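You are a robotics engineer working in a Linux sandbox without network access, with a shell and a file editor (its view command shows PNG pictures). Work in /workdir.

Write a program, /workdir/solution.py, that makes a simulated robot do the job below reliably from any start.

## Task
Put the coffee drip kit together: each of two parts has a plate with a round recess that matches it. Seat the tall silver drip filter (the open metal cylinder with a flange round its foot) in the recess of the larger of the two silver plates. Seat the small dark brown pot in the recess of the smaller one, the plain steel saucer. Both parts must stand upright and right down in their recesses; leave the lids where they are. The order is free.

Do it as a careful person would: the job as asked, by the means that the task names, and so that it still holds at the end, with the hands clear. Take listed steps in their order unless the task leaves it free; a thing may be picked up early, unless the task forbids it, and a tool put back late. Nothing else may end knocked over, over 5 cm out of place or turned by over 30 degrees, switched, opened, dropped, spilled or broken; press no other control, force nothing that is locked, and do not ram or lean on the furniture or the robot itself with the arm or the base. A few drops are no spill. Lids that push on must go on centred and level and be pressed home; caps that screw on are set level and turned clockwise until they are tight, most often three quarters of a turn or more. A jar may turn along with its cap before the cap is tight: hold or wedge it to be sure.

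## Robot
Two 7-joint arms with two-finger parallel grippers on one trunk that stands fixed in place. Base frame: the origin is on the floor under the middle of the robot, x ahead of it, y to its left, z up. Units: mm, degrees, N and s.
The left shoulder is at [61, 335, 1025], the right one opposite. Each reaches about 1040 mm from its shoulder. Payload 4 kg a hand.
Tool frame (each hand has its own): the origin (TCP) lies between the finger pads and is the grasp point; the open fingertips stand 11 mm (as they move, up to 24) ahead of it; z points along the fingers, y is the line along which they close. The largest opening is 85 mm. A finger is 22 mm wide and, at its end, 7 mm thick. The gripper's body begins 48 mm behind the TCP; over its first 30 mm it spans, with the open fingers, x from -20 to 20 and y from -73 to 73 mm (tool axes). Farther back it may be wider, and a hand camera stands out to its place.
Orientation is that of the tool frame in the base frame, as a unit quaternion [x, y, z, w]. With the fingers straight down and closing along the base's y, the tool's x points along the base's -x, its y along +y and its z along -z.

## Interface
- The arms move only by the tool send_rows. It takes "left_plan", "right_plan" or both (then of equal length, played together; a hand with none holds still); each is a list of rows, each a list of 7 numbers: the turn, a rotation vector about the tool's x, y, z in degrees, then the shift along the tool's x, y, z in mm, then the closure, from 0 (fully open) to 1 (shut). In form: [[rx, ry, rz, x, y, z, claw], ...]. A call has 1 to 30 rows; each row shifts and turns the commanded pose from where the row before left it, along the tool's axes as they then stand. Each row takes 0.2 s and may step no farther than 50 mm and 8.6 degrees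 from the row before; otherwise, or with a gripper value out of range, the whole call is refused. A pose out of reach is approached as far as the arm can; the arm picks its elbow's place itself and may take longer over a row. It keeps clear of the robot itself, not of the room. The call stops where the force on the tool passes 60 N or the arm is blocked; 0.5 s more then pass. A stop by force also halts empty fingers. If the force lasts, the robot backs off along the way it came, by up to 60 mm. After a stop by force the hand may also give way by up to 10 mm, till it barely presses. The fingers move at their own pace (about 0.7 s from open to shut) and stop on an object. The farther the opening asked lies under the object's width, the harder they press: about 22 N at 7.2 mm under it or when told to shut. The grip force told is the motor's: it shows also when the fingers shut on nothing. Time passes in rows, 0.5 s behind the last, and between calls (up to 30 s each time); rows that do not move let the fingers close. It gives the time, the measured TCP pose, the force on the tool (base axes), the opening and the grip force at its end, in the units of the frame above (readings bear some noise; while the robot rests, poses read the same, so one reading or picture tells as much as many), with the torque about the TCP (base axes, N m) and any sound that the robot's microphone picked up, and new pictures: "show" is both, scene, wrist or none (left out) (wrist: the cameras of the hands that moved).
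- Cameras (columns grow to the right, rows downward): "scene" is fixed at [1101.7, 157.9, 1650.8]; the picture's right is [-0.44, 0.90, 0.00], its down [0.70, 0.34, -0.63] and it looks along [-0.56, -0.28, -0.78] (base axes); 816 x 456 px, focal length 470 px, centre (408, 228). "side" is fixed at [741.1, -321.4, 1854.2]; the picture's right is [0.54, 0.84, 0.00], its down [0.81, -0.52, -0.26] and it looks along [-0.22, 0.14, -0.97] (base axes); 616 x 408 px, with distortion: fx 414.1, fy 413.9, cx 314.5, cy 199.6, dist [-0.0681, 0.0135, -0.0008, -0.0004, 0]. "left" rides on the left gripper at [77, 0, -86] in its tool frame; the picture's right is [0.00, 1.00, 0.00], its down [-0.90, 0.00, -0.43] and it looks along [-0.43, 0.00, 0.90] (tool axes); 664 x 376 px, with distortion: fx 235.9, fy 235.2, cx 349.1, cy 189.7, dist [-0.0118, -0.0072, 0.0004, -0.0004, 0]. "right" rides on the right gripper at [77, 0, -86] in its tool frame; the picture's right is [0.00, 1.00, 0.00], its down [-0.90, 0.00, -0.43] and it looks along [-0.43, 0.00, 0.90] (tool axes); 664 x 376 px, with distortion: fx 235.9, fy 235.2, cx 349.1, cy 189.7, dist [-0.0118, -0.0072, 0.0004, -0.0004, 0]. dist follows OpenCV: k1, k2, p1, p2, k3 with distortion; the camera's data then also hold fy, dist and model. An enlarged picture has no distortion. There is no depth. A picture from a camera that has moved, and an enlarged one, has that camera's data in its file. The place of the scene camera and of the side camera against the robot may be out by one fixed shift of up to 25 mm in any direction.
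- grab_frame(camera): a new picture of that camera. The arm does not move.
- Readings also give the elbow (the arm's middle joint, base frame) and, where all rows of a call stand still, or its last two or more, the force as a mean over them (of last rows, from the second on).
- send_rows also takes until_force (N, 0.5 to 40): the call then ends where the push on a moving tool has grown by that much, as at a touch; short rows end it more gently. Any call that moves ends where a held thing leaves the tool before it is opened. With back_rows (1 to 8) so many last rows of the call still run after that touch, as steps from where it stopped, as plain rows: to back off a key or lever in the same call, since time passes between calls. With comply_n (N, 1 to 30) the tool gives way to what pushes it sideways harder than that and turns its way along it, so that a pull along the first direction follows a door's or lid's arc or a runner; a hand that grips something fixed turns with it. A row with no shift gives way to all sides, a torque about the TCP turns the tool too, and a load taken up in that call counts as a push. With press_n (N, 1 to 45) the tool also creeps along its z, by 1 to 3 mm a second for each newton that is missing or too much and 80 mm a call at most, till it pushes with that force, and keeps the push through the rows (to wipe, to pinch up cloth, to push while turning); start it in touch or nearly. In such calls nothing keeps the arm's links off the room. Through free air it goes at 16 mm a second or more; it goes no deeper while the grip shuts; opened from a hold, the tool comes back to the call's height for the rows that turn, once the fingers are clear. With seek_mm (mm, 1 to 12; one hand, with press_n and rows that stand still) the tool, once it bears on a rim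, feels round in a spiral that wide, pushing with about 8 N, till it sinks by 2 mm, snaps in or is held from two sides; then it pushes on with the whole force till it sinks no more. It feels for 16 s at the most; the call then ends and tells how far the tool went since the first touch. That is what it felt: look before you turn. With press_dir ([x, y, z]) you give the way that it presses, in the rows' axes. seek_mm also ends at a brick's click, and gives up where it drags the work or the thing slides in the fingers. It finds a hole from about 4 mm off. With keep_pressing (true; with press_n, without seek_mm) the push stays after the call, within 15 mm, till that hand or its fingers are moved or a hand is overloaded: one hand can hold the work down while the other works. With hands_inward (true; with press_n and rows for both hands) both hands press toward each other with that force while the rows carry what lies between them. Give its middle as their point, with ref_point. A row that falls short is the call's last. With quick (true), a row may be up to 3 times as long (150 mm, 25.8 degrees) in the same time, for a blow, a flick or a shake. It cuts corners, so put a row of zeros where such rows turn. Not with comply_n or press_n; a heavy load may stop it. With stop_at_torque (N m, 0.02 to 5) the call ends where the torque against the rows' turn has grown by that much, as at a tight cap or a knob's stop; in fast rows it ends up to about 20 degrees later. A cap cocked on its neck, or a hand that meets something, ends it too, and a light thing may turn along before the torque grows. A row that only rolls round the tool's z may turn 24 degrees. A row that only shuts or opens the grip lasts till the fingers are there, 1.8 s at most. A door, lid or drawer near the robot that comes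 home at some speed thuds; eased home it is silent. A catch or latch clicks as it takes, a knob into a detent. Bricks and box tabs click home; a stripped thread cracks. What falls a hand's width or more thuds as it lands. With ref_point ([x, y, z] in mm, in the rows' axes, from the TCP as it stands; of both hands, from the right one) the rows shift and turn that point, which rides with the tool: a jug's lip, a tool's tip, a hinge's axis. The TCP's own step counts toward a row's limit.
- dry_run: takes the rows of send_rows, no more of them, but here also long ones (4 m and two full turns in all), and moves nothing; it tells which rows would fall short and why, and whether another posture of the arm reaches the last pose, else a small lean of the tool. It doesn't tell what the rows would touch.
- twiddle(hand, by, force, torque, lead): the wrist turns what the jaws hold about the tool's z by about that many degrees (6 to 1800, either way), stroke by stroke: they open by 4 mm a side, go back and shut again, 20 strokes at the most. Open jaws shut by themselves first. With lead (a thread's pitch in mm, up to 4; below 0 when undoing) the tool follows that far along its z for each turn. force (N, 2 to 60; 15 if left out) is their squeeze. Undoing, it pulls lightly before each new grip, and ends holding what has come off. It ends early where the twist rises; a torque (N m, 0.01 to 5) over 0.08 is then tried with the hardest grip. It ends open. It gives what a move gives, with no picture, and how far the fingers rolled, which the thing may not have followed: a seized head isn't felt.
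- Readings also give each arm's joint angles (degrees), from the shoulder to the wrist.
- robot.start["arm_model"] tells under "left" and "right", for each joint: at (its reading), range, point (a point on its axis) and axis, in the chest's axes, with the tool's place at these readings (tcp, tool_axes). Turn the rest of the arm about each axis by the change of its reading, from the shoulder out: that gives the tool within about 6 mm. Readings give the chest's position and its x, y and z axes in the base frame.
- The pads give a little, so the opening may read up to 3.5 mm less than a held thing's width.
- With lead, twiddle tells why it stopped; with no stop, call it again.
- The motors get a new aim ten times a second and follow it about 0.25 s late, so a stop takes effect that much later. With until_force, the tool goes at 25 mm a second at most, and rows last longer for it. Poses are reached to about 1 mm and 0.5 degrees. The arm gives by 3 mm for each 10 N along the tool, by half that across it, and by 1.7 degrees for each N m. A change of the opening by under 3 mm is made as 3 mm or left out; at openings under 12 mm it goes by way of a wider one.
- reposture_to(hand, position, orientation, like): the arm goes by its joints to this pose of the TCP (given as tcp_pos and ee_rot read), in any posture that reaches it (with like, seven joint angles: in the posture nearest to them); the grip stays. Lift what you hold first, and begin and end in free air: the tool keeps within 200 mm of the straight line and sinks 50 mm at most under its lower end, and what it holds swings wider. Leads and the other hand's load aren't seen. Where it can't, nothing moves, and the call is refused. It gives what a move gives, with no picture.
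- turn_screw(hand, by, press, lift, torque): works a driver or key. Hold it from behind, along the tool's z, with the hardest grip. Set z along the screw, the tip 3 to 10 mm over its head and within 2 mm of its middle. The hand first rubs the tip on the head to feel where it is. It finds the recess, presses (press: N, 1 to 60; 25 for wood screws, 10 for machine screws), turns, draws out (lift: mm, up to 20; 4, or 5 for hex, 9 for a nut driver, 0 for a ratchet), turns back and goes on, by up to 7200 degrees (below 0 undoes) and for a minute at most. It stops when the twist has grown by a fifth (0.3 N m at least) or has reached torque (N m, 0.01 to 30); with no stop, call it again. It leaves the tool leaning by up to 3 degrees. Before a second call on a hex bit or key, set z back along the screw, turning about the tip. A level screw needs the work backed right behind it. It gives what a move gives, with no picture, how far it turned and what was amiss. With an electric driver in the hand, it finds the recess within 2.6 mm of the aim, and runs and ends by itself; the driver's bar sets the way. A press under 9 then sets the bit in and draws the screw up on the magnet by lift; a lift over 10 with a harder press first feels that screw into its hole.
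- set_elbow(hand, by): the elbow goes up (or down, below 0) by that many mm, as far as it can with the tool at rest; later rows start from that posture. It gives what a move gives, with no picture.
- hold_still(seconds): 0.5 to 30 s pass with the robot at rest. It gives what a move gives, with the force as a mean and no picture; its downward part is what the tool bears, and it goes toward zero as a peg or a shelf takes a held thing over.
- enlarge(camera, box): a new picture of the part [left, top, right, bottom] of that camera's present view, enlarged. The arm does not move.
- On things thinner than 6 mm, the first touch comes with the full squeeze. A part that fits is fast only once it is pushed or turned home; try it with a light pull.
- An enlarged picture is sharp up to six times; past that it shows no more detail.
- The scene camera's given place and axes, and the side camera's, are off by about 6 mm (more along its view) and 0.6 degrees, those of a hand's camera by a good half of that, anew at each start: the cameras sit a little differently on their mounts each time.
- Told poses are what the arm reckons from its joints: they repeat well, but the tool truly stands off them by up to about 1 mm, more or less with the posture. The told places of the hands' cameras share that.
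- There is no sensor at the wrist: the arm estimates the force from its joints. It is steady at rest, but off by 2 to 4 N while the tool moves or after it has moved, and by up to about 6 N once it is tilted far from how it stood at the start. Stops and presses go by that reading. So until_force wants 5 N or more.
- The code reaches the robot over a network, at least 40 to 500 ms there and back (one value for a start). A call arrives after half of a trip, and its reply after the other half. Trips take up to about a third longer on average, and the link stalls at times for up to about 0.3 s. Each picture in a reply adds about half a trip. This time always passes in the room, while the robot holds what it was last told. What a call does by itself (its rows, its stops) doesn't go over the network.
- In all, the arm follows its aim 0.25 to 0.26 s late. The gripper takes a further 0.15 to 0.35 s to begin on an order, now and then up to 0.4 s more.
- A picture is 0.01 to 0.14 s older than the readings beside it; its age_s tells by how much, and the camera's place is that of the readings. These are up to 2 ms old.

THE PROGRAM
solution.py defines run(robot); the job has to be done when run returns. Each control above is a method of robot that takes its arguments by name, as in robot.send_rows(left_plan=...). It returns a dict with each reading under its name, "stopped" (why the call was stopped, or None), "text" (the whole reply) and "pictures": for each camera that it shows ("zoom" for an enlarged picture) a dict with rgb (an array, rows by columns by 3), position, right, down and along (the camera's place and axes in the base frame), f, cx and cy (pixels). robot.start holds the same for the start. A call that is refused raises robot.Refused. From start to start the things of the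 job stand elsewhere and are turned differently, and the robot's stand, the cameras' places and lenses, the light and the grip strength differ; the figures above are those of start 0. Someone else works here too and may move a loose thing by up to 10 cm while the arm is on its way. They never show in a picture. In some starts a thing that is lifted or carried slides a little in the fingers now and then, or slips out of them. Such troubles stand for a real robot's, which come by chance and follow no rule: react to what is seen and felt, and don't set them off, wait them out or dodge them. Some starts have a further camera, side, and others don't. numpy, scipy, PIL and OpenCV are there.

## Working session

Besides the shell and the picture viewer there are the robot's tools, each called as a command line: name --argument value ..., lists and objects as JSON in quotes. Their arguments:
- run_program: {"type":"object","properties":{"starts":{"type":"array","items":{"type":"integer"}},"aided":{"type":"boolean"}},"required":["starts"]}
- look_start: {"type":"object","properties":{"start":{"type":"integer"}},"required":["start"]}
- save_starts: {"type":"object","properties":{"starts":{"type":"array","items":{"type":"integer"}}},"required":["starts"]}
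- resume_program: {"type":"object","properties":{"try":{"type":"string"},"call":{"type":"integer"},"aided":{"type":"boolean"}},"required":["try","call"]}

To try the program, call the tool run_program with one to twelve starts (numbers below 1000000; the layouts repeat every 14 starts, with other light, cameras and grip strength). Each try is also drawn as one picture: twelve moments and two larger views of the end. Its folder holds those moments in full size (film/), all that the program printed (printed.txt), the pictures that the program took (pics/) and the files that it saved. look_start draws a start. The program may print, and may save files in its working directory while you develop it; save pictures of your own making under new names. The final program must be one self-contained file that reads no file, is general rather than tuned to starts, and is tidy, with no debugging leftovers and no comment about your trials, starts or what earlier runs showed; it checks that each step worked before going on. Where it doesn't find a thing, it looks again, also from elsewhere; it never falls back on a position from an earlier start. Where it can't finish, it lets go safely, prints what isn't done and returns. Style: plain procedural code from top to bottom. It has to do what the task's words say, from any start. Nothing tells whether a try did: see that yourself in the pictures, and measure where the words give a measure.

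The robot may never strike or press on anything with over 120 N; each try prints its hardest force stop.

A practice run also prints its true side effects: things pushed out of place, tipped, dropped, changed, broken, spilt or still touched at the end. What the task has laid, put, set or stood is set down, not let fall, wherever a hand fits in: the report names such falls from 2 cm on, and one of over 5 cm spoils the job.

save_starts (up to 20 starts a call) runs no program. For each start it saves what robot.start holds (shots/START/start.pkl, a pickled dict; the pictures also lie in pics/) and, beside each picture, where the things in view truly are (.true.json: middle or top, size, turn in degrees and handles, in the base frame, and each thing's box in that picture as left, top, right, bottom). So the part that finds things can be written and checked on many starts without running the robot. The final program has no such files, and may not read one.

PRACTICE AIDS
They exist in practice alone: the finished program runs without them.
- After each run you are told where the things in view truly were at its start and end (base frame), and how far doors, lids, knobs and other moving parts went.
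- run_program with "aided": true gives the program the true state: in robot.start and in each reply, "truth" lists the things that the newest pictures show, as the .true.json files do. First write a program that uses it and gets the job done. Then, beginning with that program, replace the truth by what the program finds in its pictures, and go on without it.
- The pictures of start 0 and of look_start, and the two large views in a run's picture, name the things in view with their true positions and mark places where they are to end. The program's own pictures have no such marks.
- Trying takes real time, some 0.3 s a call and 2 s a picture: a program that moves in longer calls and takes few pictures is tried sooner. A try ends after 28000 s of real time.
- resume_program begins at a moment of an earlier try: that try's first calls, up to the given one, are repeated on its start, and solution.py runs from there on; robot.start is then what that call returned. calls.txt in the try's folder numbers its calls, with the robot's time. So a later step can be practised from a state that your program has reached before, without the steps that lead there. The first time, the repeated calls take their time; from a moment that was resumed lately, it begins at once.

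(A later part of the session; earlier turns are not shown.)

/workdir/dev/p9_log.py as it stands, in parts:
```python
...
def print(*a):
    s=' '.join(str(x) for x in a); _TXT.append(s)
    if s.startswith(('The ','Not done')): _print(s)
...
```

```bash
cd /workdir && cat dev/mk.sh && dev/mk.sh final && wc solution.py && sed -n 1,420p solution.py
```

```text
#!/bin/sh
cd /workdir
if [ "$1" = final ]; then cat dev/p1_head.py dev/p2_see.py dev/p3_move.py dev/p4_job.py > solution.py
else cat dev/p1_head.py dev/p2_see.py dev/p3_move.py dev/p4_job.py dev/p9_log.py $2 > solution.py; fi
python3 -c "import ast;ast.parse(open('/workdir/solution.py').read())"
  746  4404 34072 solution.py
"""Seat the pot in the steel saucer and the drip filter in the large plate.

Every thing of the job has a round rim of known size, so one picture gives its
place in space.  A part is pinched by its wall, carried low over the bench,
centred over its plate by the hand camera and set down by feel.
"""
import math

import cv2
import numpy as np
from scipy.ndimage import gaussian_filter1d, map_coordinates, maximum_filter1d, median_filter
from scipy.optimize import least_squares, minimize
from scipy.spatial.transform import Rotation

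UP = np.array([0.0, 0.0, 1.0])
BENCH = 760.0                                    # height of the bench top
AREA = ((520.0, 1040.0), (-490.0, 540.0))        # the part of the bench that is searched
RECESS = 4.0                                     # depth of a plate's floor under its rim
BEAD = 1.0                                       # half the thickness of a rim
CLEARANCE = 20.0                                 # height of a carried part's foot over its plate's rim
STRIDE = (22.0, 60.0)                            # how far a part is carried between looks: over its plate, elsewhere
OPEN, AJAR, SHUT = 0.0, 0.58, 1.0                # closures of the gripper
SHOULDERS = {"left": np.array([61.0, 335.0, 1025.0]), "right": np.array([61.0, -335.0, 1025.0])}
HAND_LENGTH = 310.0                              # from the wrist joint to the TCP
CAMERA = np.array([77.0, 0.0, -86.0])            # a hand camera in the tool frame

# radius, height: the middle line of the rim; foot: radius at the bottom; play: how far off a plate's middle it may be
SHAPES = {
    "pot": {"radius": 40.0, "height": 51.0, "foot": 37.0, "play": 4.5},
    "filter": {"radius": 51.5, "height": 87.0, "foot": 57.0, "play": 3.8},
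    "saucer": {"radius": 53.2, "height": 8.0},
    "plate": {"radius": 67.5, "height": 8.0},
}
# depth: of the TCP under the rim, at most; offset: from the TCP to the axis; taper: degrees by which the wall slopes
PINCHES = {
    "pot": {"depth": 10.0, "offset": 37.0, "taper": 4.0},
    "filter": {"depth": 16.0, "offset": 47.5, "taper": 2.0},
}
PLATE_OF = {"pot": "saucer", "filter": "plate"}

# Edges of an open finger pad in the tool frame: two ends, and a step toward the brighter side
PAD_EDGES = (
    ((11, 43.7, 5), (11, 43.7, -24), (0, 1, 0)),
    ((11, 49.0, -2), (11, 49.0, -24), (0, -1, 0)),
    ((11, 44.4, -26.7), (11, 48.4, -26.7), (0, 0, 1)),
    ((7, 42.6, 11), (-7, 42.6, 11), (0, -1, 0)),
    ((-11, 42.6, 6), (-11, 42.6, -24), (0, -1, 0)),
)


# ---------------------------------------------------------------- pictures

def unit(v):
    return v / np.linalg.norm(v, axis=-1, keepdims=True)


def gap(a, b):
    """Distance between two points as seen from above."""
    return float(np.linalg.norm((np.asarray(a) - b)[:2]))


def lean(thing):
    """Degrees by which a thing is off upright."""
    return math.degrees(math.acos(min(1.0, thing["axis"][2])))


def foot_of(kind, thing):
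    return thing["centre"] - SHAPES[kind]["height"] * thing["axis"]


def project(view, points):
    """Column and row of points in a picture; (-1, -1) for those far outside its field."""
    d = points - view["position"]
    depth = np.maximum(d @ view["along"], 1e-3)
    u, v = d @ view["right"] / depth, d @ view["down"] / depth
    k1, k2, p1, p2, _ = view.get("dist", (0, 0, 0, 0, 0))
    r2 = u * u + v * v
    gain = 1 + k1 * r2 + k2 * r2 * r2
    u, v = u * gain + 2 * p1 * u * v + p2 * (r2 + 2 * u * u), v * gain + p1 * (r2 + 2 * v * v) + 2 * p2 * u * v
    pixels = np.stack([view["cx"] + view["f"] * u, view["cy"] + view.get("fy", view["f"]) * v], -1) - 0.5
    return np.where((r2 < 3.2)[..., None], pixels, -1.0)


def sample(image, pixels):
    return map_coordinates(image, [pixels[..., 1], pixels[..., 0]], order=1, mode="nearest")


def visible(view, points, blockers=()):
    """Which points are in the picture, behind neither the gripper nor one of the given parts."""
    pixels = project(view, points)
    rows, columns = view["rgb"].shape[:2]
    seen = np.all((pixels > 3) & (pixels < (columns - 4, rows - 4)), -1)
    if "tool" in view:
        position, axes = view["tool"]
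        eye, rays = (view["position"] - position) @ axes, (points - view["position"]) @ axes
        cut = eye + rays * ((11 - eye[0]) / np.minimum(rays[..., :1], -1e-6))
        y, z = np.abs(cut[..., 1]), cut[..., 2]
        half = view["opening"] / 2
        tip = 24 - 13 * (max(half, 0) / 42.5) ** 2.5
        outer = np.where(z > tip - 37, 14, 33 + 0.8 * np.maximum(0, tip - 43 - z))
        seen &= ~((z < tip + 2) & (y > 0.75 * half - 4) & (y < half + outer)) & (z > -44)
    for kind, thing in blockers:
        shape, rays = SHAPES[kind], view["position"] - points
        for share in np.linspace(0, 1, 9):
            middle = thing["centre"] - share * shape["height"] * thing["axis"]
            along = (middle - points) @ thing["axis"] / (rays @ thing["axis"])
            off = np.linalg.norm(points + along[..., None] * rays - middle, axis=-1)
            radius = shape["foot"] if share == 1 else shape["radius"] + BEAD - 4 * share
            seen &= (off > radius + 2.5) | (along < -0.05)
    return seen


def contrast_image(view, kind):
    """The mix of colours in which this kind of thing stands out bright against wood."""
    rgb = view["rgb"].astype(np.float32)
    return rgb @ np.float32([0.4, -1.0, 0.5]) if kind == "pot" else rgb[..., 2]


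def circle(centre, axis, radius, count=120):
    first = unit(np.cross([0.0, 1.0, 0.0], axis))
    angles = np.linspace(0, 2 * np.pi, count, endpoint=False)[:, None]
    return centre + radius * (np.cos(angles) * first + np.sin(angles) * np.cross(axis, first))


def camera_shift(view):
    """How far a hand camera truly sits from its told place (tool axes), from the open pads in its picture."""
    position, axes = view["tool"]
    points, steps = [], []
    for start, end, step in PAD_EDGES:
        for mirror in ((1, 1, 1), (1, -1, 1)):
            points.append(np.linspace(start, end, 8) * mirror)
            steps.append(np.tile(np.multiply(step, mirror), (8, 1)))
    points, steps = position + np.concatenate(points) @ axes.T, np.concatenate(steps) @ axes.T
    grey = np.log(view["rgb"].astype(np.float32).mean(-1) + 10)
    frame = np.array([view["right"], view["down"], view["along"]])

    def match(shifts, image, width):
        moved = points - shifts[..., None, :] @ frame
        rise = sample(image, project(view, moved + width * steps)) - sample(image, project(view, moved - width * steps))
        return np.tanh(rise / 0.5).mean(-1)

    across = np.arange(-11.0, 11.1, 1.0)
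    grid = np.stack(np.meshgrid(across, across, np.arange(-22.0, 22.1, 2.0)), -1).reshape(-1, 3)
    best = grid[np.argmax(match(grid, cv2.GaussianBlur(grey, (0, 0), 1.2), 1.0))]
    sharp = cv2.GaussianBlur(grey, (0, 0), 0.7)
    fit = minimize(lambda s: -match(s, sharp, 0.4), best, method="Nelder-Mead",
                   options={"initial_simplex": best + np.vstack([np.zeros(3), 0.6 * np.eye(3)]), "xatol": 0.02})
    return fit.x @ frame @ axes, float(match(fit.x, sharp, 1.0))


def ramp(value, low, high):
    return np.clip((value - low) / (high - low), 0, 1)


def disc(radius):
    return cv2.getStructuringElement(cv2.MORPH_ELLIPSE, (2 * radius + 1, 2 * radius + 1))


def candidates(view, kind, blockers=()):
    """Places in a picture that look like the rim of this kind of thing, the likeliest first."""
    shape, cell = SHAPES[kind], 2.0
    x, y = np.meshgrid(np.arange(AREA[0][0] - 70, AREA[0][1] + 70, cell),
                       np.arange(AREA[1][0] - 70, AREA[1][1] + 70, cell), indexing="ij")
    plane = np.stack([x, y, np.full_like(x, BENCH + shape["height"])], -1)
    seen = visible(view, plane, blockers).astype(np.float32)
    pixels = project(view, plane).astype(np.float32)
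    smooth = cv2.GaussianBlur(view["rgb"].astype(np.float32), (0, 0), 0.7)
    red, green, blue = cv2.split(cv2.remap(smooth, pixels[..., 0], pixels[..., 1], cv2.INTER_LINEAR))
    span = np.arange(-45, 46) * cell
    dx, dy = np.meshgrid(span, span, indexing="ij")
    distance = np.hypot(dx, dy) + 1e-6

    def ring_sum(image, kernel):
        return cv2.filter2D(image * seen, -1, kernel.astype(np.float32), borderType=cv2.BORDER_CONSTANT)

    def band_mean(image, inner, outer):
        band = (distance >= inner) & (distance <= outer)
        return ring_sum(image, band) / (ring_sum(np.ones_like(seen), band) + 1)

    def falling_edge(image, radius):
        gx, gy = np.gradient(cv2.GaussianBlur(image, (0, 0), 0.7))
        size = np.hypot(gx, gy) + 0.04
        ring = np.exp(-0.5 * ((distance - radius) / 1.2) ** 2)
        ring /= ring.sum()
        outward = ring_sum(gx / size, ring * dx / distance) + ring_sum(gy / size, ring * dy / distance)
        return -outward / np.maximum(ring_sum(np.ones_like(seen), ring), 0.55)

    radius, light = shape["radius"], np.log(blue + 10)
    if kind == "pot":
        # Its inner wall is much darker than its flat lid, which has the same colour.
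        redness, shade = np.log((red + 8) / (green + 8)), 1 / (green + 8) ** 2
        darker = np.log(np.maximum(band_mean(shade, 0, radius - 2), 1e-9)) / 2
        darker += band_mean(np.log(green + 8), radius + 4, radius + 24)
        redder = band_mean(redness, radius - 10, radius - 2) - band_mean(redness, radius + 6, radius + 16)
        score = falling_edge(redness, radius + 1) * ramp(darker, 0.72, 1.05) * ramp(redder, 0, 0.25)
    elif kind == "filter":
        score = (falling_edge(light, radius + 2.2) - falling_edge(light, radius - 2.2)) / 2
    else:
        # A plate is bright all over unless it mirrors a part, while the filter's lid has a dark knob.
        brighter = band_mean(light, 0, radius - 5) - band_mean(light, radius + 4, radius + 9)
        spots = cv2.morphologyEx(cv2.GaussianBlur(light, (0, 0), 1.0), cv2.MORPH_BLACKHAT, disc(7))
        knob = cv2.dilate(spots * cv2.erode(seen, disc(2)), disc(18))
        plain = ramp(brighter, 0, 0.7) * ramp(knob, 0.65, 0.3)
        for _, part in blockers:
            plain[np.hypot(x - part["centre"][0], y - part["centre"][1]) < 85] = 0.8
        score = falling_edge(light, radius + 2) * plain
    score[(x < AREA[0][0]) | (x > AREA[0][1]) | (y < AREA[1][0]) | (y > AREA[1][1])] = 0
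    found = []
    for _ in range(3):
        best = np.unravel_index(np.argmax(score), score.shape)
        if score[best] < 0.25:
            break
        found.append({"centre": plane[best], "axis": UP, "score": float(score[best])})
        score[np.hypot(x - x[best], y - y[best]) < 30] = 0
    return found


def trace_rim(view, kind, image, thing, reach, blockers):
    """Follow the rim's edge within reach (mm) of where it is expected, on 120 spokes."""
    shape, step = SHAPES[kind], 0.2
    points = circle(thing["centre"], thing["axis"], shape["radius"])
    pixels = project(view, points)
    tangent = np.roll(pixels, -1, 0) - np.roll(pixels, 1, 0) + 1e-9
    normal = unit(np.stack([-tangent[:, 1], tangent[:, 0]], -1))
    normal *= np.sign(np.sum(normal * (pixels - pixels.mean(0))))
    scale = view["f"] / np.maximum((points - view["position"]) @ view["along"], 1.0)
    seen = visible(view, points, blockers)
    half = round((1.6 * reach + 6) / step)
    offsets = np.arange(-half, half + 1) * step
    spokes = pixels[:, None] + normal[:, None] * (scale[:, None] * offsets)[..., None]
    blur = max(0.6, 0.7 / scale.mean()) / step
    level = sample(view["rgb"][..., 1].astype(np.float32), spokes).mean() + 15
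    fall = -gaussian_filter1d(sample(image, spokes), blur, axis=1, order=1) * blur * 2.5 / level
    bead = round(BEAD / step)
    response = np.roll(fall, -bead, 1)
    if kind == "filter":
        response = (response - np.roll(fall, bead, 1)) / 2
    strong = 0.1 if kind == "pot" else 0.4

    shifts = np.linspace(-reach, reach, 2 * math.ceil(reach) + 1)
    grid = np.stack(np.meshgrid(0.6 * shifts, shifts, shifts), -1).reshape(-1, 3)
    angles = np.linspace(0, 2 * np.pi, len(points), endpoint=False)
    curves = half + np.round(grid @ [np.ones_like(angles), np.cos(angles), np.sin(angles)] / step).astype(int)
    curves = np.clip(curves, 10, 2 * half - 10)
    spoke = np.arange(len(points))
    votes = maximum_filter1d(np.tanh(response / strong), 5, axis=1) * seen[:, None]
    window = curves[np.argmax(votes[spoke, curves].sum(1))][:, None] + np.arange(-7, 8)
    peak = window[spoke, np.argmax(response[spoke[:, None], window], 1)]
    before, top, after = (response[spoke, peak + k] for k in (-1, 0, 1))
    good = seen & (top > 0.25 * strong) & (top >= before) & (top >= after)
    offset = offsets[peak] + 0.5 * step * (before - after) / np.minimum(before - 2 * top + after, -1e-9)
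    glare = 0.0 if kind in PLATE_OF else 0.65    # pixels by which a bright plate looks larger than it is
    return pixels + normal * (scale * offset - glare)[:, None], normal / scale[:, None], seen, good


def fit_rim(view, kind, guess, reach=8.0, blockers=(), known_height=False, pinched=False):
    """Centre and axis of a rim near the guess, with the share of it in view and the share of that which fits."""
    image, radius = contrast_image(view, kind), SHAPES[kind]["radius"]
    start = np.append(guess["centre"], guess["axis"][:2] / guess["axis"][2])
    stiff_lean = 3.0 if kind in PLATE_OF else 1e4
    stiffness = np.array([0.2, 0.2, 100.0] if known_height else [0.01, 0.01, 0.01])
    stiffness = np.append(stiffness, [stiff_lean, stiff_lean])

    def thing_at(p):
        return {"centre": p[:3].copy(), "axis": unit(np.array([p[3], p[4], 1.0]))}

    def misses(p):
        thing = thing_at(p)
        return np.sum((project(view, circle(thing["centre"], thing["axis"], radius)) - edge) * normal, 1)

    def costs(p):
        between_pads = off_the_pads(view, kind, thing_at(p)) if pinched else []
        return np.concatenate([soften(misses(p)[good]), (p - start) * stiffness, between_pads])

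    p = start
    for within in (reach, 3.0, 1.0, 0.5):
        edge, normal, seen, good = trace_rim(view, kind, image, thing_at(p), within, blockers)
        if good.sum() < 12:
            return dict(thing_at(start), seen=float(seen.mean()), support=0.0)
        p = least_squares(costs, p, x_scale=[1, 1, 1, 0.02, 0.02], max_nfev=20).x
    fits = good & (np.abs(misses(p)) < 0.5 + 0.3 * np.linalg.norm(normal, axis=1))
    return dict(thing_at(p), seen=float(seen.mean()), support=float(fits.sum() / seen.sum()))


def off_the_pads(view, part, thing):
    """Weighted misses of a pinched wall, which has to pass between the pads and lie along them."""
    position, axes = view["tool"]
    across = (thing["centre"] - position) @ axes[:, 1]
    roll = math.degrees(thing["axis"] @ axes[:, 1]) * np.sign(across)
    return [0.5 * (abs(across) - PINCHES[part]["offset"]), 0.6 * (roll - PINCHES[part]["taper"])]


def soften(misses):
    """Residuals with the far ones weighed down."""
    return np.sign(misses) * 0.4 * np.sqrt(np.log1p((misses / 0.4) ** 2))


def handle_direction(view, pot):
    """Unit vector from the pot's axis toward its wire handle, a narrow bright streak beside the rim."""
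    image = np.log(view["rgb"][..., 2].astype(np.float32) + 10)
    middle = pot["centre"] - 7 * pot["axis"]
    rings = np.array([circle(middle, pot["axis"], radius, 180) for radius in np.arange(46.0, 66.0, 2.0)])
    values = sample(image, project(view, rings))
    streaks = (values - median_filter(values, size=(1, 17), mode="wrap")) * visible(view, rings)
    strength = gaussian_filter1d(np.abs(streaks).mean(0), 1.0, mode="wrap")
    return unit((rings[0, np.argmax(strength)] - middle) * (1, 1, 0))


# ---------------------------------------------------------------- the arms

def tool_pose(job):
    hand = job["hand"]
    return np.array(job["now"][hand + "_tcp_pos"], float), Rotation.from_quat(job["now"][hand + "_ee_rot"]).as_matrix()


def opening(job):
    return job["now"][job["hand"] + "_grip_width"]


def turned(axis, degrees):
    return Rotation.from_rotvec(np.radians(degrees) * axis).as_matrix()


def levelling(axis):
    """The smallest rotation that stands this axis upright."""
    return Rotation.align_vectors([UP], [axis])[0].as_matrix()


def outward(hand, point):
    """Level direction from a shoulder toward a point."""
    return unit((point - SHOULDERS[hand]) * (1, 1, 0))


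def hand_axes(ahead, tilt):
    """Fingers down, leaning ahead by tilt degrees, with the camera on the far side."""
    right = np.cross(ahead, UP)
    return turned(right, tilt) @ np.column_stack([ahead, right, -UP])


def stretch(hand, position, axes):
    """Distance from the shoulder to the wrist in this pose; the arm is straight at 734 mm."""
    return np.linalg.norm(position - HAND_LENGTH * axes[:, 2] - SHOULDERS[hand])


def move(job, position, axes, claw, step=45.0, **options):
    """Go straight to a pose, step mm a row; tell whether the hand got there."""
    start, now = tool_pose(job)
    turn = Rotation.from_matrix(now.T @ axes).as_rotvec()
    count = max(1, math.ceil(np.linalg.norm(position - start) / step),
                math.ceil(np.degrees(np.linalg.norm(turn)) / min(8.0, 1 + step / 5)))
    rows = []
    for _ in range(count):
        rows.append([*np.degrees(turn / count).tolist(), *((position - start) @ now / count).tolist(), claw])
        now = now @ Rotation.from_rotvec(turn / count).as_matrix()
    for first in range(0, count, 30):
        job["now"] = job["robot"].send_rows(**{job["hand"] + "_plan": rows[first:first + 30]}, **options)
        if job["now"]["stopped"]:
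            break
    return np.linalg.norm(tool_pose(job)[0] - position) < 4


def grip(job, claw):
    job["now"] = job["robot"].send_rows(**{job["hand"] + "_plan": [[0, 0, 0, 0, 0, 0, claw]] * 3})


def rise(job, claw):
    """Go straight up until the fingers are clear of everything in the work area."""
    position, axes = tool_pose(job)
    height = BENCH + 145 - position[2]
    if height > 5:
        back = max(0.0, stretch(job["hand"], position + height * UP, axes) - 725)
        move(job, position + height * UP - back * outward(job["hand"], position), axes, claw, step=25)


def park(job):
    """Bring the hand high up before its shoulder, with the elbow raised and the wrist untwisted."""
    hand = job["hand"]
    position, axes = SHOULDERS[hand] + (500, 0, 35), hand_axes(np.array([1.0, 0.0, 0.0]), 20)
    try:
        job["now"] = job["robot"].reposture_to(
            hand=hand, position=position.tolist(), orientation=Rotation.from_matrix(axes).as_quat().tolist(),
            like=[0, 15, 0, 90, 0, 55, 0])
    except job["robot"].Refused:
        move(job, position, axes, OPEN)


def retire(job):
    """Take the working hand, which is empty, away from the bench."""
    if job["hand"]:
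        rise(job, AJAR)
        position, axes = tool_pose(job)
        move(job, position + (1040 - position[2]) * UP - 120 * outward(job["hand"], position), axes, OPEN)
        park(job)
        job["hand"] = None


def choose_hand(job, points):
    """Work with the hand that reaches these points best without crossing under the other, and take that one away."""
    def effort(hand):
        reach = max(gap(point, SHOULDERS[hand]) for point in points)
        crossing = max(-point[1] * np.sign(SHOULDERS[hand][1]) for point in points)
        return reach + 2 * max(0, crossing - 100) - (40 if hand == job["hand"] else 0)

    hand = min(SHOULDERS, key=effort)
    if hand != job["hand"]:
        retire(job)
        job["hand"] = hand


# ---------------------------------------------------------------- looking

def hand_view(job, picture):
    """A hand camera's picture with the tool's pose and the camera's true place."""
    position, axes = tool_pose(job)
    shift = job["shift"].get(job["hand"], np.zeros(3))
    return dict(picture, position=picture["position"] + axes @ shift, tool=(position, axes), opening=opening(job))


def look(job):
    return hand_view(job, job["robot"].grab_frame(camera=job["hand"])["pictures"][job["hand"]])
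```

```bash
cd /workdir && sed -n 420,750p solution.py; python3 -m pyflakes solution.py 2>&1 | head
```

```text
    return hand_view(job, job["robot"].grab_frame(camera=job["hand"])["pictures"][job["hand"]])


def look_closer(job, view, points):
    """An enlarged picture of the part of the present view that holds these points."""
    pixels = project(view, points)
    rows, columns = view["rgb"].shape[:2]
    box = np.clip([*(pixels.min(0) - 8), *(pixels.max(0) + 8)], 0, (columns, rows, columns, rows))
    reply = job["robot"].enlarge(camera=job["hand"], box=box.astype(int).tolist())
    return hand_view(job, reply["pictures"]["zoom"])


def look_from_above(job, point, height=270.0):
    """Hold the open hand's camera over the bench, a little short of the point, and take a picture."""
    hand = job["hand"]
    ahead = outward(hand, point)
    eye = np.array([point[0], point[1], BENCH + height])
    for tilt, back in [(tilt, 60) for tilt in range(20, 50, 2)] + [(50, back) for back in range(60, 600, 10)]:
        axes = hand_axes(ahead, tilt)
        position = eye - back * ahead - axes @ CAMERA
        if stretch(hand, position, axes) < 700:
            break
    rise(job, AJAR)
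    if not move(job, position, axes, OPEN):
        park(job)
        move(job, position, axes, OPEN)
    view = look(job)
    if hand not in job["shift"]:
        shift, match = camera_shift(view)
        if match > 0.45:
            job["shift"][hand] = shift
            view["position"] = view["position"] + view["tool"][1] @ shift
    return view


def blockers_of(job, kind):
    return [(part, job["known"][part]) for part in PLATE_OF if part != kind and part in job["sure"]]


def fit_standing(job, view, kind, guess, reach):
    """The rim near a guess, provided that it fits well and lies at a height that the thing can have."""
    blockers = blockers_of(job, kind)
    thing = fit_rim(view, kind, guess, reach, blockers)
    if thing["seen"] < 0.35 and kind not in PLATE_OF:
        thing = fit_rim(view, kind, guess, reach, blockers, known_height=True)
    above = thing["centre"][2] - BENCH - SHAPES[kind]["height"]
    fits = thing["seen"] > 0.25 and thing["support"] > 0.65
    return thing if fits and lean(thing) < 22 and -8 < above < (18 if kind in PLATE_OF else 8) else None


def search(job, view, kind, near):
    """The thing in a hand camera's picture: near the place given, or else wherever it shows."""
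    thing = fit_standing(job, view, kind, near, 10)
    if thing and thing["support"] > 0.85:
        return thing
    fits = [fit_standing(job, view, kind, guess, 10) for guess in candidates(view, kind, blockers_of(job, kind))]
    return max(filter(None, fits + [thing]), key=lambda fit: fit["seen"] * fit["support"], default=None)


def guesses(job, kind):
    """Places to look for a thing: where it last was, what the fixed cameras show, what a sweep of the hands shows."""
    if kind in job["known"]:
        yield job["known"][kind]
    for camera in ("scene", "side"):
        if camera in job["robot"].start["pictures"]:
            retire(job)
            view = job["robot"].grab_frame(camera=camera)["pictures"][camera]
            yield from candidates(view, kind, blockers_of(job, kind))
    for y in (350.0, 100.0, -100.0, -350.0):
        for x in (680.0, 850.0):
            choose_hand(job, [(x, y, BENCH)])
            yield from candidates(look_from_above(job, np.array([x, y, BENCH]), 380), kind, blockers_of(job, kind))


def examine(job, kind, guess, partner):
    """Measure a thing from close above, with a hand that also reaches its partner. None if it isn't about."""
    for _ in range(3):
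        points = [guess["centre"]]
        if partner and gap(partner["centre"], guess["centre"]) < 520:
            points.append(partner["centre"])
        choose_hand(job, points)
        view = look_from_above(job, guess["centre"])
        thing = search(job, view, kind, guess)
        if thing is None:
            return None
        if gap(thing["centre"], guess["centre"]) < 40:
            view = look_closer(job, view, circle(thing["centre"], UP, SHAPES[kind]["radius"] + 28))
            closer = fit_standing(job, view, kind, thing, 3)
            if closer:
                return dict(closer, handle=handle_direction(view, closer)) if kind == "pot" else closer
        guess = thing
    return None


def locate(job, kind, partner):
    """Find a thing and note its place; tell whether it was found."""
    tried = []
    for guess in guesses(job, kind):
        if all(gap(guess["centre"], place) > 30 for place in tried):
            tried.append(guess["centre"])
            thing = examine(job, kind, guess, job["known"].get(partner))
            if thing:
                job["known"][kind] = thing
                job["sure"].add(kind)
                return True
    job["known"].pop(kind, None)
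    job["sure"].discard(kind)
    return False


# ---------------------------------------------------------------- handling a part

def pinch_pose(hand, part, centre, side, tilt):
    """Pose with the pads on both faces of an upright part's right (side 1) or left (side -1) wall."""
    across = side * (SHAPES[part]["radius"] - 3 - 0.0015 * tilt ** 2)
    ahead = outward(hand, centre + across * np.cross(outward(hand, centre), UP))
    depth = min(PINCHES[part]["depth"], 20.5 - 0.26 * tilt)
    position = centre + across * np.cross(ahead, UP) - 2.5 * ahead - depth * UP
    return position, turned(ahead, side * PINCHES[part]["taper"]) @ hand_axes(ahead, tilt)


def plan_pinch(job, part):
    """The pinch with the steepest fingers that reaches both the part and its plate."""
    hand, thing, plate = job["hand"], job["known"][part], job["known"][PLATE_OF[part]]
    centre, seat = thing["centre"], plate["centre"] + SHAPES[part]["height"] * UP
    right = np.cross(outward(hand, centre), UP)

    def merit(side):
        """Best on the side toward the plate, which keeps that in view; never at the handle or the other part."""
        value = 1.0 if side * right @ (seat - centre) > 0 else 0.0
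        if "handle" in thing and side * right @ thing["handle"] > math.cos(math.radians(42)):
            value -= 10
        for _, other in blockers_of(job, part):
            if other["centre"][2] > centre[2]:
                value -= 3 * any(gap(p + 60 * side * right, other["centre"]) < 110 for p in (centre, seat))
        return value

    side = max((1, -1), key=merit)
    slope = levelling(thing["axis"]).T if lean(thing) > 3 else np.eye(3)
    for tilt in range(15, 61):
        position, axes = pinch_pose(hand, part, centre, side, tilt)
        position, axes = centre + slope @ (position - centre), slope @ axes
        need = max(stretch(hand, position + 55 * UP, axes), stretch(hand, *pinch_pose(hand, part, seat, side, tilt)))
        if need < np.interp(tilt, (25, 42), (690, 726)):
            return position, axes
    return None


def in_tool(job, thing):
    position, axes = tool_pose(job)
    return {"centre": (thing["centre"] - position) @ axes, "axis": thing["axis"] @ axes}


def held(job):
    """Where the pinched part is now, going by how it last sat in the hand."""
    position, axes = tool_pose(job)
    return {"centre": position + axes @ job["hold"]["centre"], "axis": axes @ job["hold"]["axis"]}


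def see_held(job, view, part):
    """Note how the part sits in the hand; tell whether it is still between the fingers."""
    job["known"][part] = held(job)
    thing = fit_rim(view, part, held(job), 14, pinched=True)
    if not 1.5 < opening(job) < 18 or thing["seen"] < 0.3 or thing["support"] < 0.65:
        return False
    job["hold"], job["known"][part] = in_tool(job, thing), thing
    return True


def pose_for(job, part, foot):
    """Pose of the hand that has the held part upright with its foot at this point."""
    thing, (position, axes) = held(job), tool_pose(job)
    turn = levelling(thing["axis"])
    arm = position - foot_of(part, thing)
    if gap(foot, foot_of(part, thing)) > 15:
        ahead, wanted = np.cross(UP, turn @ axes[:, 1]), outward(job["hand"], foot + arm)
        turn = turned(UP, math.degrees(math.atan2(np.cross(ahead, wanted)[2], ahead @ wanted))) @ turn
    return foot + turn @ arm, turn @ axes


def carry(job, part, plate):
    """Lift the held part clear of the plates if it isn't; else take it one stride on, round the other part."""
    foot, goal = foot_of(part, held(job)), plate["centre"] + CLEARANCE * UP
    if foot[2] < goal[2] - 6:
        position, axes = tool_pose(job)
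        move(job, position + (goal[2] - foot[2]) * UP, axes, SHUT, step=8)
        return
    stride = np.clip(gap(foot, goal) - SHAPES[PLATE_OF[part]]["radius"] - SHAPES[part]["foot"] + 10, *STRIDE)
    point = foot + (goal - foot) / max(1, math.ceil(gap(foot, goal) / stride - 0.1))
    for _, other in blockers_of(job, part):
        lack = min(135, gap(goal, other["centre"])) - gap(point, other["centre"])
        point += max(0, lack) * unit((point - other["centre"]) * (1, 1, 0))
    point[2] = goal[2]
    move(job, *pose_for(job, part, point), SHUT, step=14)


def lower(job, position, axes):
    """Go down slowly, and no farther than to a light touch."""
    move(job, position, axes, SHUT, step=2, until_force=6)


def let_go(job):
    grip(job, AJAR)
    job["hold"] = None
    rise(job, AJAR)


def put_down(job):
    """Set whatever the fingers hold down on what lies under it, and open them."""
    if opening(job) > 1.5:
        position, axes = tool_pose(job)
        lower(job, position - (position[2] - job["pinch_height"] + 8) * UP, axes)
    let_go(job)


def pick_up(job, part):
    """Pinch the part by its wall; tell whether it is held."""
    thing, pinch = job["known"][part], plan_pinch(job, part)
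    if pinch is None:
        return False
    position, axes = pinch
    if not move(job, position + 55 * UP, axes, AJAR, step=35):
        return False
    again = fit_rim(look(job), part, thing)
    if again["support"] < 0.65 or gap(again["centre"], thing["centre"]) > 4:
        return False
    if not move(job, position, axes, AJAR, step=5, until_force=10):
        return False
    job["hold"], job["pinch_height"] = in_tool(job, thing), position[2]
    grip(job, SHUT)
    if see_held(job, look(job), part):
        return True
    let_go(job)
    return False


def follow_plate(job, view, kind):
    """Check in a picture that a plate still lies where it did, and note where it went if not."""
    plate = job["known"][kind]
    again = fit_rim(view, kind, plate, 5, blockers_of(job, kind), known_height=True)
    if again["seen"] < 0.2 or (again["support"] > 0.6 and gap(again["centre"], plate["centre"]) < 2.5):
        return True
    if again["support"] < 0.85:
        again = search(job, view, kind, plate)
    if again:
        job["known"][kind] = again
    return again is not None


def set_in(job, part):
    """Carry the held part to its plate and seat it, looking before every step. The hand ends empty."""
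    kind, first, lowerings = PLATE_OF[part], job["hold"], 0
    carry(job, part, job["known"][kind])
    for _ in range(40):
        view = look(job)
        if not see_held(job, view, part) or not follow_plate(job, view, kind):
            break
        thing, plate = job["known"][part], job["known"][kind]
        foot, floor = foot_of(part, thing), plate["centre"] - RECESS * UP
        centred = gap(foot, floor) < 0.75 * SHAPES[part]["play"] and lean(thing) < 3
        if lowerings and centred and foot[2] < floor[2] + 4:
            let_go(job)
            return
        slid = np.linalg.norm(job["hold"]["centre"] - first["centre"]) > 15
        swung = job["hold"]["axis"] @ first["axis"] < math.cos(math.radians(14))
        if slid or swung or lowerings == 4 or stretch(job["hand"], *pose_for(job, part, floor)) > 731:
            break
        if not centred:
            carry(job, part, plate)
        elif foot[2] > floor[2] + 14:
            lower(job, *pose_for(job, part, floor + 9 * UP))
        else:
            lower(job, *pose_for(job, part, floor - 3 * UP))
            lowerings += 1
    put_down(job)


def is_seated(job, part):
    """Whether the part was last seen upright, in the middle of its plate and down on its floor."""
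    thing, plate = job["known"][part], job["known"][PLATE_OF[part]]
    foot = foot_of(part, thing)
    down = foot[2] - (plate["centre"][2] - RECESS) < 3
    return down and lean(thing) < 2.5 and gap(foot, plate["centre"]) < SHAPES[part]["play"]


def seat(job, part):
    """Work on a part until it is seen seated. Give what is amiss (None if nothing) and whether it was handled."""
    kind, handled = PLATE_OF[part], False
    for tries_left in range(8, -1, -1):
        for thing, partner in ((part, kind), (kind, part)):
            if not locate(job, thing, partner):
                return f"the {thing} was not found standing on the bench", handled
        if is_seated(job, part):
            return None, handled
        if tries_left:
            handled = True
            if pick_up(job, part):
                set_in(job, part)
    return "it could not be taken and set in", handled


def run(robot):
    job = {"robot": robot, "now": robot.start, "hand": None, "hold": None, "shift": {}, "known": {}, "sure": set()}
    amiss = dict.fromkeys(PLATE_OF, "it was not worked on")
    try:
        for kind in SHAPES:
            for guess in candidates(robot.start["pictures"]["scene"], kind)[:1]:
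                job["known"][kind] = guess
        for job["hand"] in SHOULDERS:
            park(job)
        job["hand"] = None
        # The last round only looks, so both parts are seen in place after all handling.
        for _ in range(3):
            busy = False
            for part in PLATE_OF:
                amiss[part], handled = seat(job, part)
                busy |= handled
            if not busy:
                break
    except robot.Refused as refusal:
        print(f"The robot refused a step: {refusal}")
        if job["hold"]:
            put_down(job)
    retire(job)
    for part, kind in PLATE_OF.items():
        print(f"Not done: the {part} is not seated in the {kind}; {amiss[part]}." if amiss[part]
              else f"The {part} is seated in the {kind}.")
python3.13: No module named pyflakes
```

run_program --starts '[100,101,102,103,104,105,106,107,108,109,110,111]'

```text
start 100: the program ran to its end; ended at 133 s after 98 calls; force stops 0; side effects: none; picture: runs/013_start100/film.png
truly, at the start (base frame, mm): coffee drip filter middle [788.0, -311.0, 804.0], turned 2.0 degrees; phin plate top [831.0, -116.0, 764.0], turned 56.0 degrees; small brown pot middle [702.0, 99.0, 786.0], turned 1.0 degrees; tin saucer top [836.0, 71.0, 764.0], turned -99.0 degrees
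truly, at the end (base frame, mm): coffee drip filter middle [830.0, -115.0, 808.0], turned 13.0 degrees; phin plate top [831.0, -116.0, 764.0], turned 56.0 degrees; small brown pot middle [822.0, 72.0, 790.0], turned 5.0 degrees; tin saucer top [836.0, 71.0, 764.0], turned -99.0 degrees; filter lid middle [764.0, -460.0, 778.0], turned -90.0 degrees
The pot is seated in the saucer.
The filter is seated in the plate.

start 101: the program ran to its end; ended at 118 s after 99 calls; force stops 0; side effects: none; picture: runs/013_start101/film.png
truly, at the start (base frame, mm): coffee drip filter middle [891.0, -191.0, 804.0], turned 6.0 degrees; phin plate top [885.0, -12.0, 764.0], turned 28.0 degrees; small brown pot middle [824.0, 338.0, 786.0], turned 177.0 degrees; tin saucer top [750.0, 149.0, 764.0], turned 89.0 degrees
truly, at the end (base frame, mm): coffee drip filter middle [884.0, -13.0, 808.0], turned 19.0 degrees; phin plate top [885.0, -12.0, 764.0], turned 28.0 degrees; small brown pot middle [763.0, 147.0, 790.0], turned 163.0 degrees; tin saucer top [750.0, 149.0, 764.0], turned 89.0 degrees; filter lid middle [808.0, -376.0, 778.0], turned -87.0 degrees; steel saucer middle [750.0, 149.0, 765.0], turned 89.0 degrees; tall glass middle [751.0, -629.0, 835.0], turned -87.0 degrees
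truly, parts that move: tare button slides from 0 (shut) to 1 (open) mm: -0 at the start, -0 to -0 on the way, -0 at the end
The pot is seated in the saucer.
The filter is seated in the plate.

start 102: the program ran to its end; ended at 156 s after 116 calls; force stops 0; side effects: none; picture: runs/013_start102/film.png
truly, at the start (base frame, mm): coffee drip filter middle [673.0, -310.0, 804.0], turned 121.0 degrees; phin plate top [867.0, -70.0, 764.0], turned -1.0 degrees; small brown pot middle [765.0, 382.0, 786.0], turned -62.0 degrees; tin saucer top [675.0, 23.0, 764.0], turned 55.0 degrees; steel saucer middle [675.0, 23.0, 765.0], turned 55.0 degrees
truly, at the end (base frame, mm): coffee drip filter middle [866.0, -69.0, 808.0], turned 134.0 degrees; phin plate top [867.0, -70.0, 764.0], turned -1.0 degrees; small brown pot middle [676.0, 36.0, 790.0], turned -84.0 degrees; tin saucer top [675.0, 23.0, 764.0], turned 55.0 degrees; filter lid middle [724.0, -486.0, 778.0], turned -92.0 degrees; steel saucer middle [675.0, 23.0, 765.0], turned 55.0 degrees
truly, parts that move: tare button slides from 0 (shut) to 1 (open) mm: -0 at the start, -0 to -0 on the way, -0 at the end
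The pot is seated in the saucer.
The filter is seated in the plate.

start 103: the program ran to its end; ended at 129 s after 113 calls; force stops 0; side effects: none; picture: runs/013_start103/film.png
truly, at the start (base frame, mm): coffee drip filter middle [634.0, -350.0, 804.0], turned -104.0 degrees; phin plate top [754.0, -163.0, 764.0], turned -95.0 degrees; small brown pot middle [842.0, 344.0, 786.0], turned 116.0 degrees; tin saucer top [775.0, 148.0, 764.0], turned 32.0 degrees
truly, at the end (base frame, mm): coffee drip filter middle [756.0, -164.0, 808.0], turned -91.0 degrees; phin plate top [754.0, -163.0, 764.0], turned -95.0 degrees; small brown pot middle [780.0, 135.0, 790.0], turned 108.0 degrees; tin saucer top [775.0, 148.0, 764.0], turned 32.0 degrees; filter lid middle [694.0, -510.0, 778.0], turned -95.0 degrees; filter plate middle [754.0, -163.0, 765.0], turned -95.0 degrees; steel saucer middle [775.0, 148.0, 765.0], turned 32.0 degrees
truly, parts that move: tare button slides from 0 (shut) to 1 (open) mm: -0 at the start, -0 to -0 on the way, -0 at the end
The pot is seated in the saucer.
The filter is seated in the plate.

start 104: the program ran to its end; ended at 140 s after 100 calls; force stops 0; side effects: none; picture: runs/013_start104/film.png
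truly, at the start (base frame, mm): coffee drip filter middle [705.0, -242.0, 804.0], turned -170.0 degrees; phin plate top [788.0, -68.0, 764.0], turned -85.0 degrees; small brown pot middle [756.0, 299.0, 786.0], turned 34.0 degrees; tin saucer top [694.0, 139.0, 764.0], turned 127.0 degrees; filter plate middle [788.0, -68.0, 765.0], turned -85.0 degrees; steel saucer middle [694.0, 139.0, 765.0], turned 127.0 degrees; filter lid middle [789.0, -419.0, 778.0], turned -85.0 degrees
truly, at the end (base frame, mm): coffee drip filter middle [789.0, -67.0, 808.0], turned -159.0 degrees; phin plate top [788.0, -68.0, 764.0], turned -85.0 degrees; small brown pot middle [682.0, 135.0, 790.0], turned 19.0 degrees; tin saucer top [694.0, 139.0, 764.0], turned 127.0 degrees; filter lid middle [789.0, -419.0, 778.0], turned -85.0 degrees; steel saucer middle [694.0, 139.0, 765.0], turned 127.0 degrees
truly, parts that move: tare button slides from 0 (shut) to 1 (open) mm: -0 at the start, -0 to -0 on the way, -0 at the end
The pot is seated in the saucer.
The filter is seated in the plate.

start 105: the program ran to its end; ended at 108 s after 102 calls; force stops 0; side effects: none; picture: runs/013_start105/film.png
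truly, at the start (base frame, mm): coffee drip filter middle [811.0, -328.0, 804.0], turned -74.0 degrees; phin plate top [825.0, -122.0, 764.0], turned -88.0 degrees; small brown pot middle [727.0, 354.0, 786.0], turned -166.0 degrees; tin saucer top [802.0, 45.0, 764.0], turned 95.0 degrees; tall glass middle [745.0, -725.0, 835.0], turned -88.0 degrees
truly, at the end (base frame, mm): coffee drip filter middle [825.0, -122.0, 808.0], turned -60.0 degrees; phin plate top [825.0, -122.0, 764.0], turned -88.0 degrees; small brown pot middle [816.0, 43.0, 790.0], turned 172.0 degrees; tin saucer top [802.0, 45.0, 764.0], turned 95.0 degrees; filter lid middle [807.0, -472.0, 778.0], turned -88.0 degrees
The pot is seated in the saucer.
The filter is seated in the plate.

start 106: the program ran to its end; ended at 156 s after 107 calls; force stops 0; side effects: none; picture: runs/013_start106/film.png
truly, at the start (base frame, mm): coffee drip filter middle [756.0, -215.0, 804.0], turned 134.0 degrees; phin plate top [838.0, -45.0, 764.0], turned -88.0 degrees; small brown pot middle [718.0, 404.0, 786.0], turned -20.0 degrees; tin saucer top [783.0, 241.0, 764.0], turned 9.0 degrees
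truly, at the end (base frame, mm): coffee drip filter middle [837.0, -44.0, 808.0], turned 144.0 degrees; phin plate top [838.0, -45.0, 764.0], turned -88.0 degrees; small brown pot middle [770.0, 248.0, 790.0], turned -26.0 degrees; tin saucer top [783.0, 241.0, 764.0], turned 9.0 degrees; steel saucer middle [783.0, 241.0, 765.0], turned 9.0 degrees; filter lid middle [818.0, -395.0, 778.0], turned -88.0 degrees; tall glass middle [754.0, -647.0, 835.0], turned -88.0 degrees
The pot is seated in the saucer.
The filter is seated in the plate.

start 107: the program ran to its end; ended at 102 s after 102 calls; force stops 0; side effects: none; picture: runs/013_start107/film.png
truly, at the start (base frame, mm): coffee drip filter middle [739.0, -365.0, 804.0], turned -162.0 degrees; phin plate top [690.0, -166.0, 764.0], turned 177.0 degrees; small brown pot middle [677.0, 98.0, 786.0], turned -170.0 degrees; tin saucer top [841.0, 156.0, 764.0], turned 155.0 degrees
truly, at the end (base frame, mm): coffee drip filter middle [691.0, -166.0, 808.0], turned -144.0 degrees; phin plate top [690.0, -166.0, 764.0], turned 177.0 degrees; small brown pot middle [854.0, 162.0, 790.0], turned -163.0 degrees; tin saucer top [841.0, 156.0, 764.0], turned 155.0 degrees; filter plate middle [690.0, -166.0, 765.0], turned 177.0 degrees; filter lid middle [692.0, -528.0, 778.0], turned -93.0 degrees; steel saucer middle [841.0, 156.0, 765.0], turned 155.0 degrees
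The pot is seated in the saucer.
The filter is seated in the plate.

start 108: the program ran to its end; ended at 141 s after 113 calls; force stops 0; side effects: none; picture: runs/013_start108/film.png
truly, at the start (base frame, mm): coffee drip filter middle [633.0, -312.0, 804.0], turned 175.0 degrees; phin plate top [723.0, -84.0, 764.0], turned -24.0 degrees; small brown pot middle [800.0, 210.0, 786.0], turned 101.0 degrees; tin saucer top [657.0, 105.0, 764.0], turned -96.0 degrees; steel saucer middle [657.0, 105.0, 765.0], turned -96.0 degrees
truly, at the end (base frame, mm): coffee drip filter middle [725.0, -84.0, 808.0], turned -167.0 degrees; phin plate top [723.0, -84.0, 764.0], turned -24.0 degrees; small brown pot middle [655.0, 91.0, 790.0], turned 84.0 degrees; tin saucer top [657.0, 105.0, 764.0], turned -96.0 degrees; filter lid middle [691.0, -466.0, 778.0], turned -94.0 degrees; steel saucer middle [657.0, 105.0, 765.0], turned -96.0 degrees; filter plate middle [723.0, -84.0, 765.0], turned -24.0 degrees
truly, parts that move: tare button slides from 0 (shut) to 1 (open) mm: -0 at the start, -0 to -0 on the way, -0 at the end; power button slides from 0 (shut) to 1 (open) mm: -0 at the start, -0 to -0 on the way, -0 at the end
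The pot is seated in the saucer.
The filter is seated in the plate.

start 109: the program ran to its end; ended at 151 s after 115 calls; force stops 0; side effects: none; picture: runs/013_start109/film.png
truly, at the start (base frame, mm): coffee drip filter middle [738.0, -296.0, 804.0], turned -174.0 degrees; phin plate top [821.0, -101.0, 764.0], turned -87.0 degrees; small brown pot middle [738.0, 266.0, 786.0], turned -78.0 degrees; tin saucer top [846.0, 57.0, 764.0], turned 130.0 degrees
truly, at the end (base frame, mm): coffee drip filter middle [820.0, -99.0, 808.0], turned -162.0 degrees; phin plate top [821.0, -101.0, 764.0], turned -87.0 degrees; small brown pot middle [847.0, 70.0, 790.0], turned -94.0 degrees; tin saucer top [846.0, 57.0, 764.0], turned 130.0 degrees; filter lid middle [809.0, -452.0, 778.0], turned -87.0 degrees
truly, parts that move: tare button slides from 0 (shut) to 1 (open) mm: -0 at the start, -0 to -0 on the way, -0 at the end
The pot is seated in the saucer.
The filter is seated in the plate.

start 110: the program ran to its end; ended at 145 s after 118 calls; force stops 0; side effects: none; picture: runs/013_start110/film.png
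truly, at the start (base frame, mm): coffee drip filter middle [733.0, -261.0, 804.0], turned 22.0 degrees; phin plate top [739.0, -95.0, 764.0], turned 91.0 degrees; small brown pot middle [803.0, 366.0, 786.0], turned -9.0 degrees; tin saucer top [784.0, 75.0, 764.0], turned 144.0 degrees
truly, at the end (base frame, mm): coffee drip filter middle [741.0, -95.0, 808.0], turned 33.0 degrees; phin plate top [739.0, -95.0, 764.0], turned 91.0 degrees; small brown pot middle [771.0, 80.0, 790.0], turned -30.0 degrees; tin saucer top [784.0, 75.0, 764.0], turned 144.0 degrees; filter lid middle [808.0, -439.0, 778.0], turned -86.0 degrees; filter plate middle [739.0, -95.0, 765.0], turned 91.0 degrees
truly, parts that move: tare button slides from 0 (shut) to 1 (open) mm: -0 at the start, -0 to -0 on the way, -0 at the end; power button slides from 0 (shut) to 1 (open) mm: -0 at the start, -0 to -0 on the way, -0 at the end
The pot is seated in the saucer.
The filter is seated in the plate.

start 111: the program ran to its end; ended at 148 s after 98 calls; force stops 0; side effects: none; picture: runs/013_start111/film.png
truly, at the start (base frame, mm): coffee drip filter middle [768.0, -294.0, 804.0], turned 131.0 degrees; phin plate top [833.0, -135.0, 764.0], turned -92.0 degrees; small brown pot middle [880.0, 289.0, 786.0], turned -165.0 degrees; tin saucer top [863.0, 137.0, 764.0], turned -60.0 degrees; tall glass middle [714.0, -731.0, 835.0], turned -92.0 degrees
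truly, at the end (base frame, mm): coffee drip filter middle [832.0, -134.0, 808.0], turned 142.0 degrees; phin plate top [833.0, -135.0, 764.0], turned -92.0 degrees; small brown pot middle [877.0, 138.0, 790.0], turned -175.0 degrees; tin saucer top [863.0, 137.0, 764.0], turned -60.0 degrees; filter lid middle [792.0, -484.0, 778.0], turned -92.0 degrees
The pot is seated in the saucer.
The filter is seated in the plate.
```

```bash
cd /workdir && cat > /tmp/chk.py <<'E'
import math
D={100:((830,-115),(831,-116),(822,72,5),(836,71)),101:((884,-13),(885,-12),(763,147,163),(750,149)),102:((866,-69),(867,-70),(676,36,-84),(675,23)),103:((756,-164),(754,-163),(780,135,108),(775,148)),104:((789,-67),(788,-68),(682,135,19),(694,139)),105:((825,-122),(825,-122),(816,43,172),(802,45)),106:((837,-44),(838,-45),(770,248,-26),(783,241)),107:((691,-166),(690,-166),(854,162,-163),(841,156)),108:((725,-84),(723,-84),(655,91,84),(657,105)),109:((820,-99),(821,-101),(847,70,-94),(846,57)),110:((741,-95),(739,-95),(771,80,-30),(784,75)),111:((832,-134),(833,-135),(877,138,-175),(863,137))}
for s,(f,p,o,c) in D.items():
    a=math.radians(o[2]); print(s, round(math.dist(f,p),1), round(math.dist((o[0]+15*math.cos(a),o[1]+15*math.sin(a)),c),1))
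E
python3 /tmp/chk.py; ls runs/013_start102; ls runs/013_start102/film
```

```text
100 1.4 2.5
101 1.4 2.7
102 1.4 3.2
103 2.2 1.3
104 1.4 2.4
105 0.0 0.9
106 1.4 0.6
107 1.0 2.1
108 2.0 1.0
109 2.2 2.0
110 2.0 2.5
111 1.4 1.0
calls.txt
film
film.png
pics
printed.txt
solution.py
00_0s.png
01_17s.png
02_28s.png
03_42s.png
04_54s.png
05_66s.png
06_85s.png
07_99s.png
08_112s.png
09_125s.png
10_141s.png
11_156s.png
```

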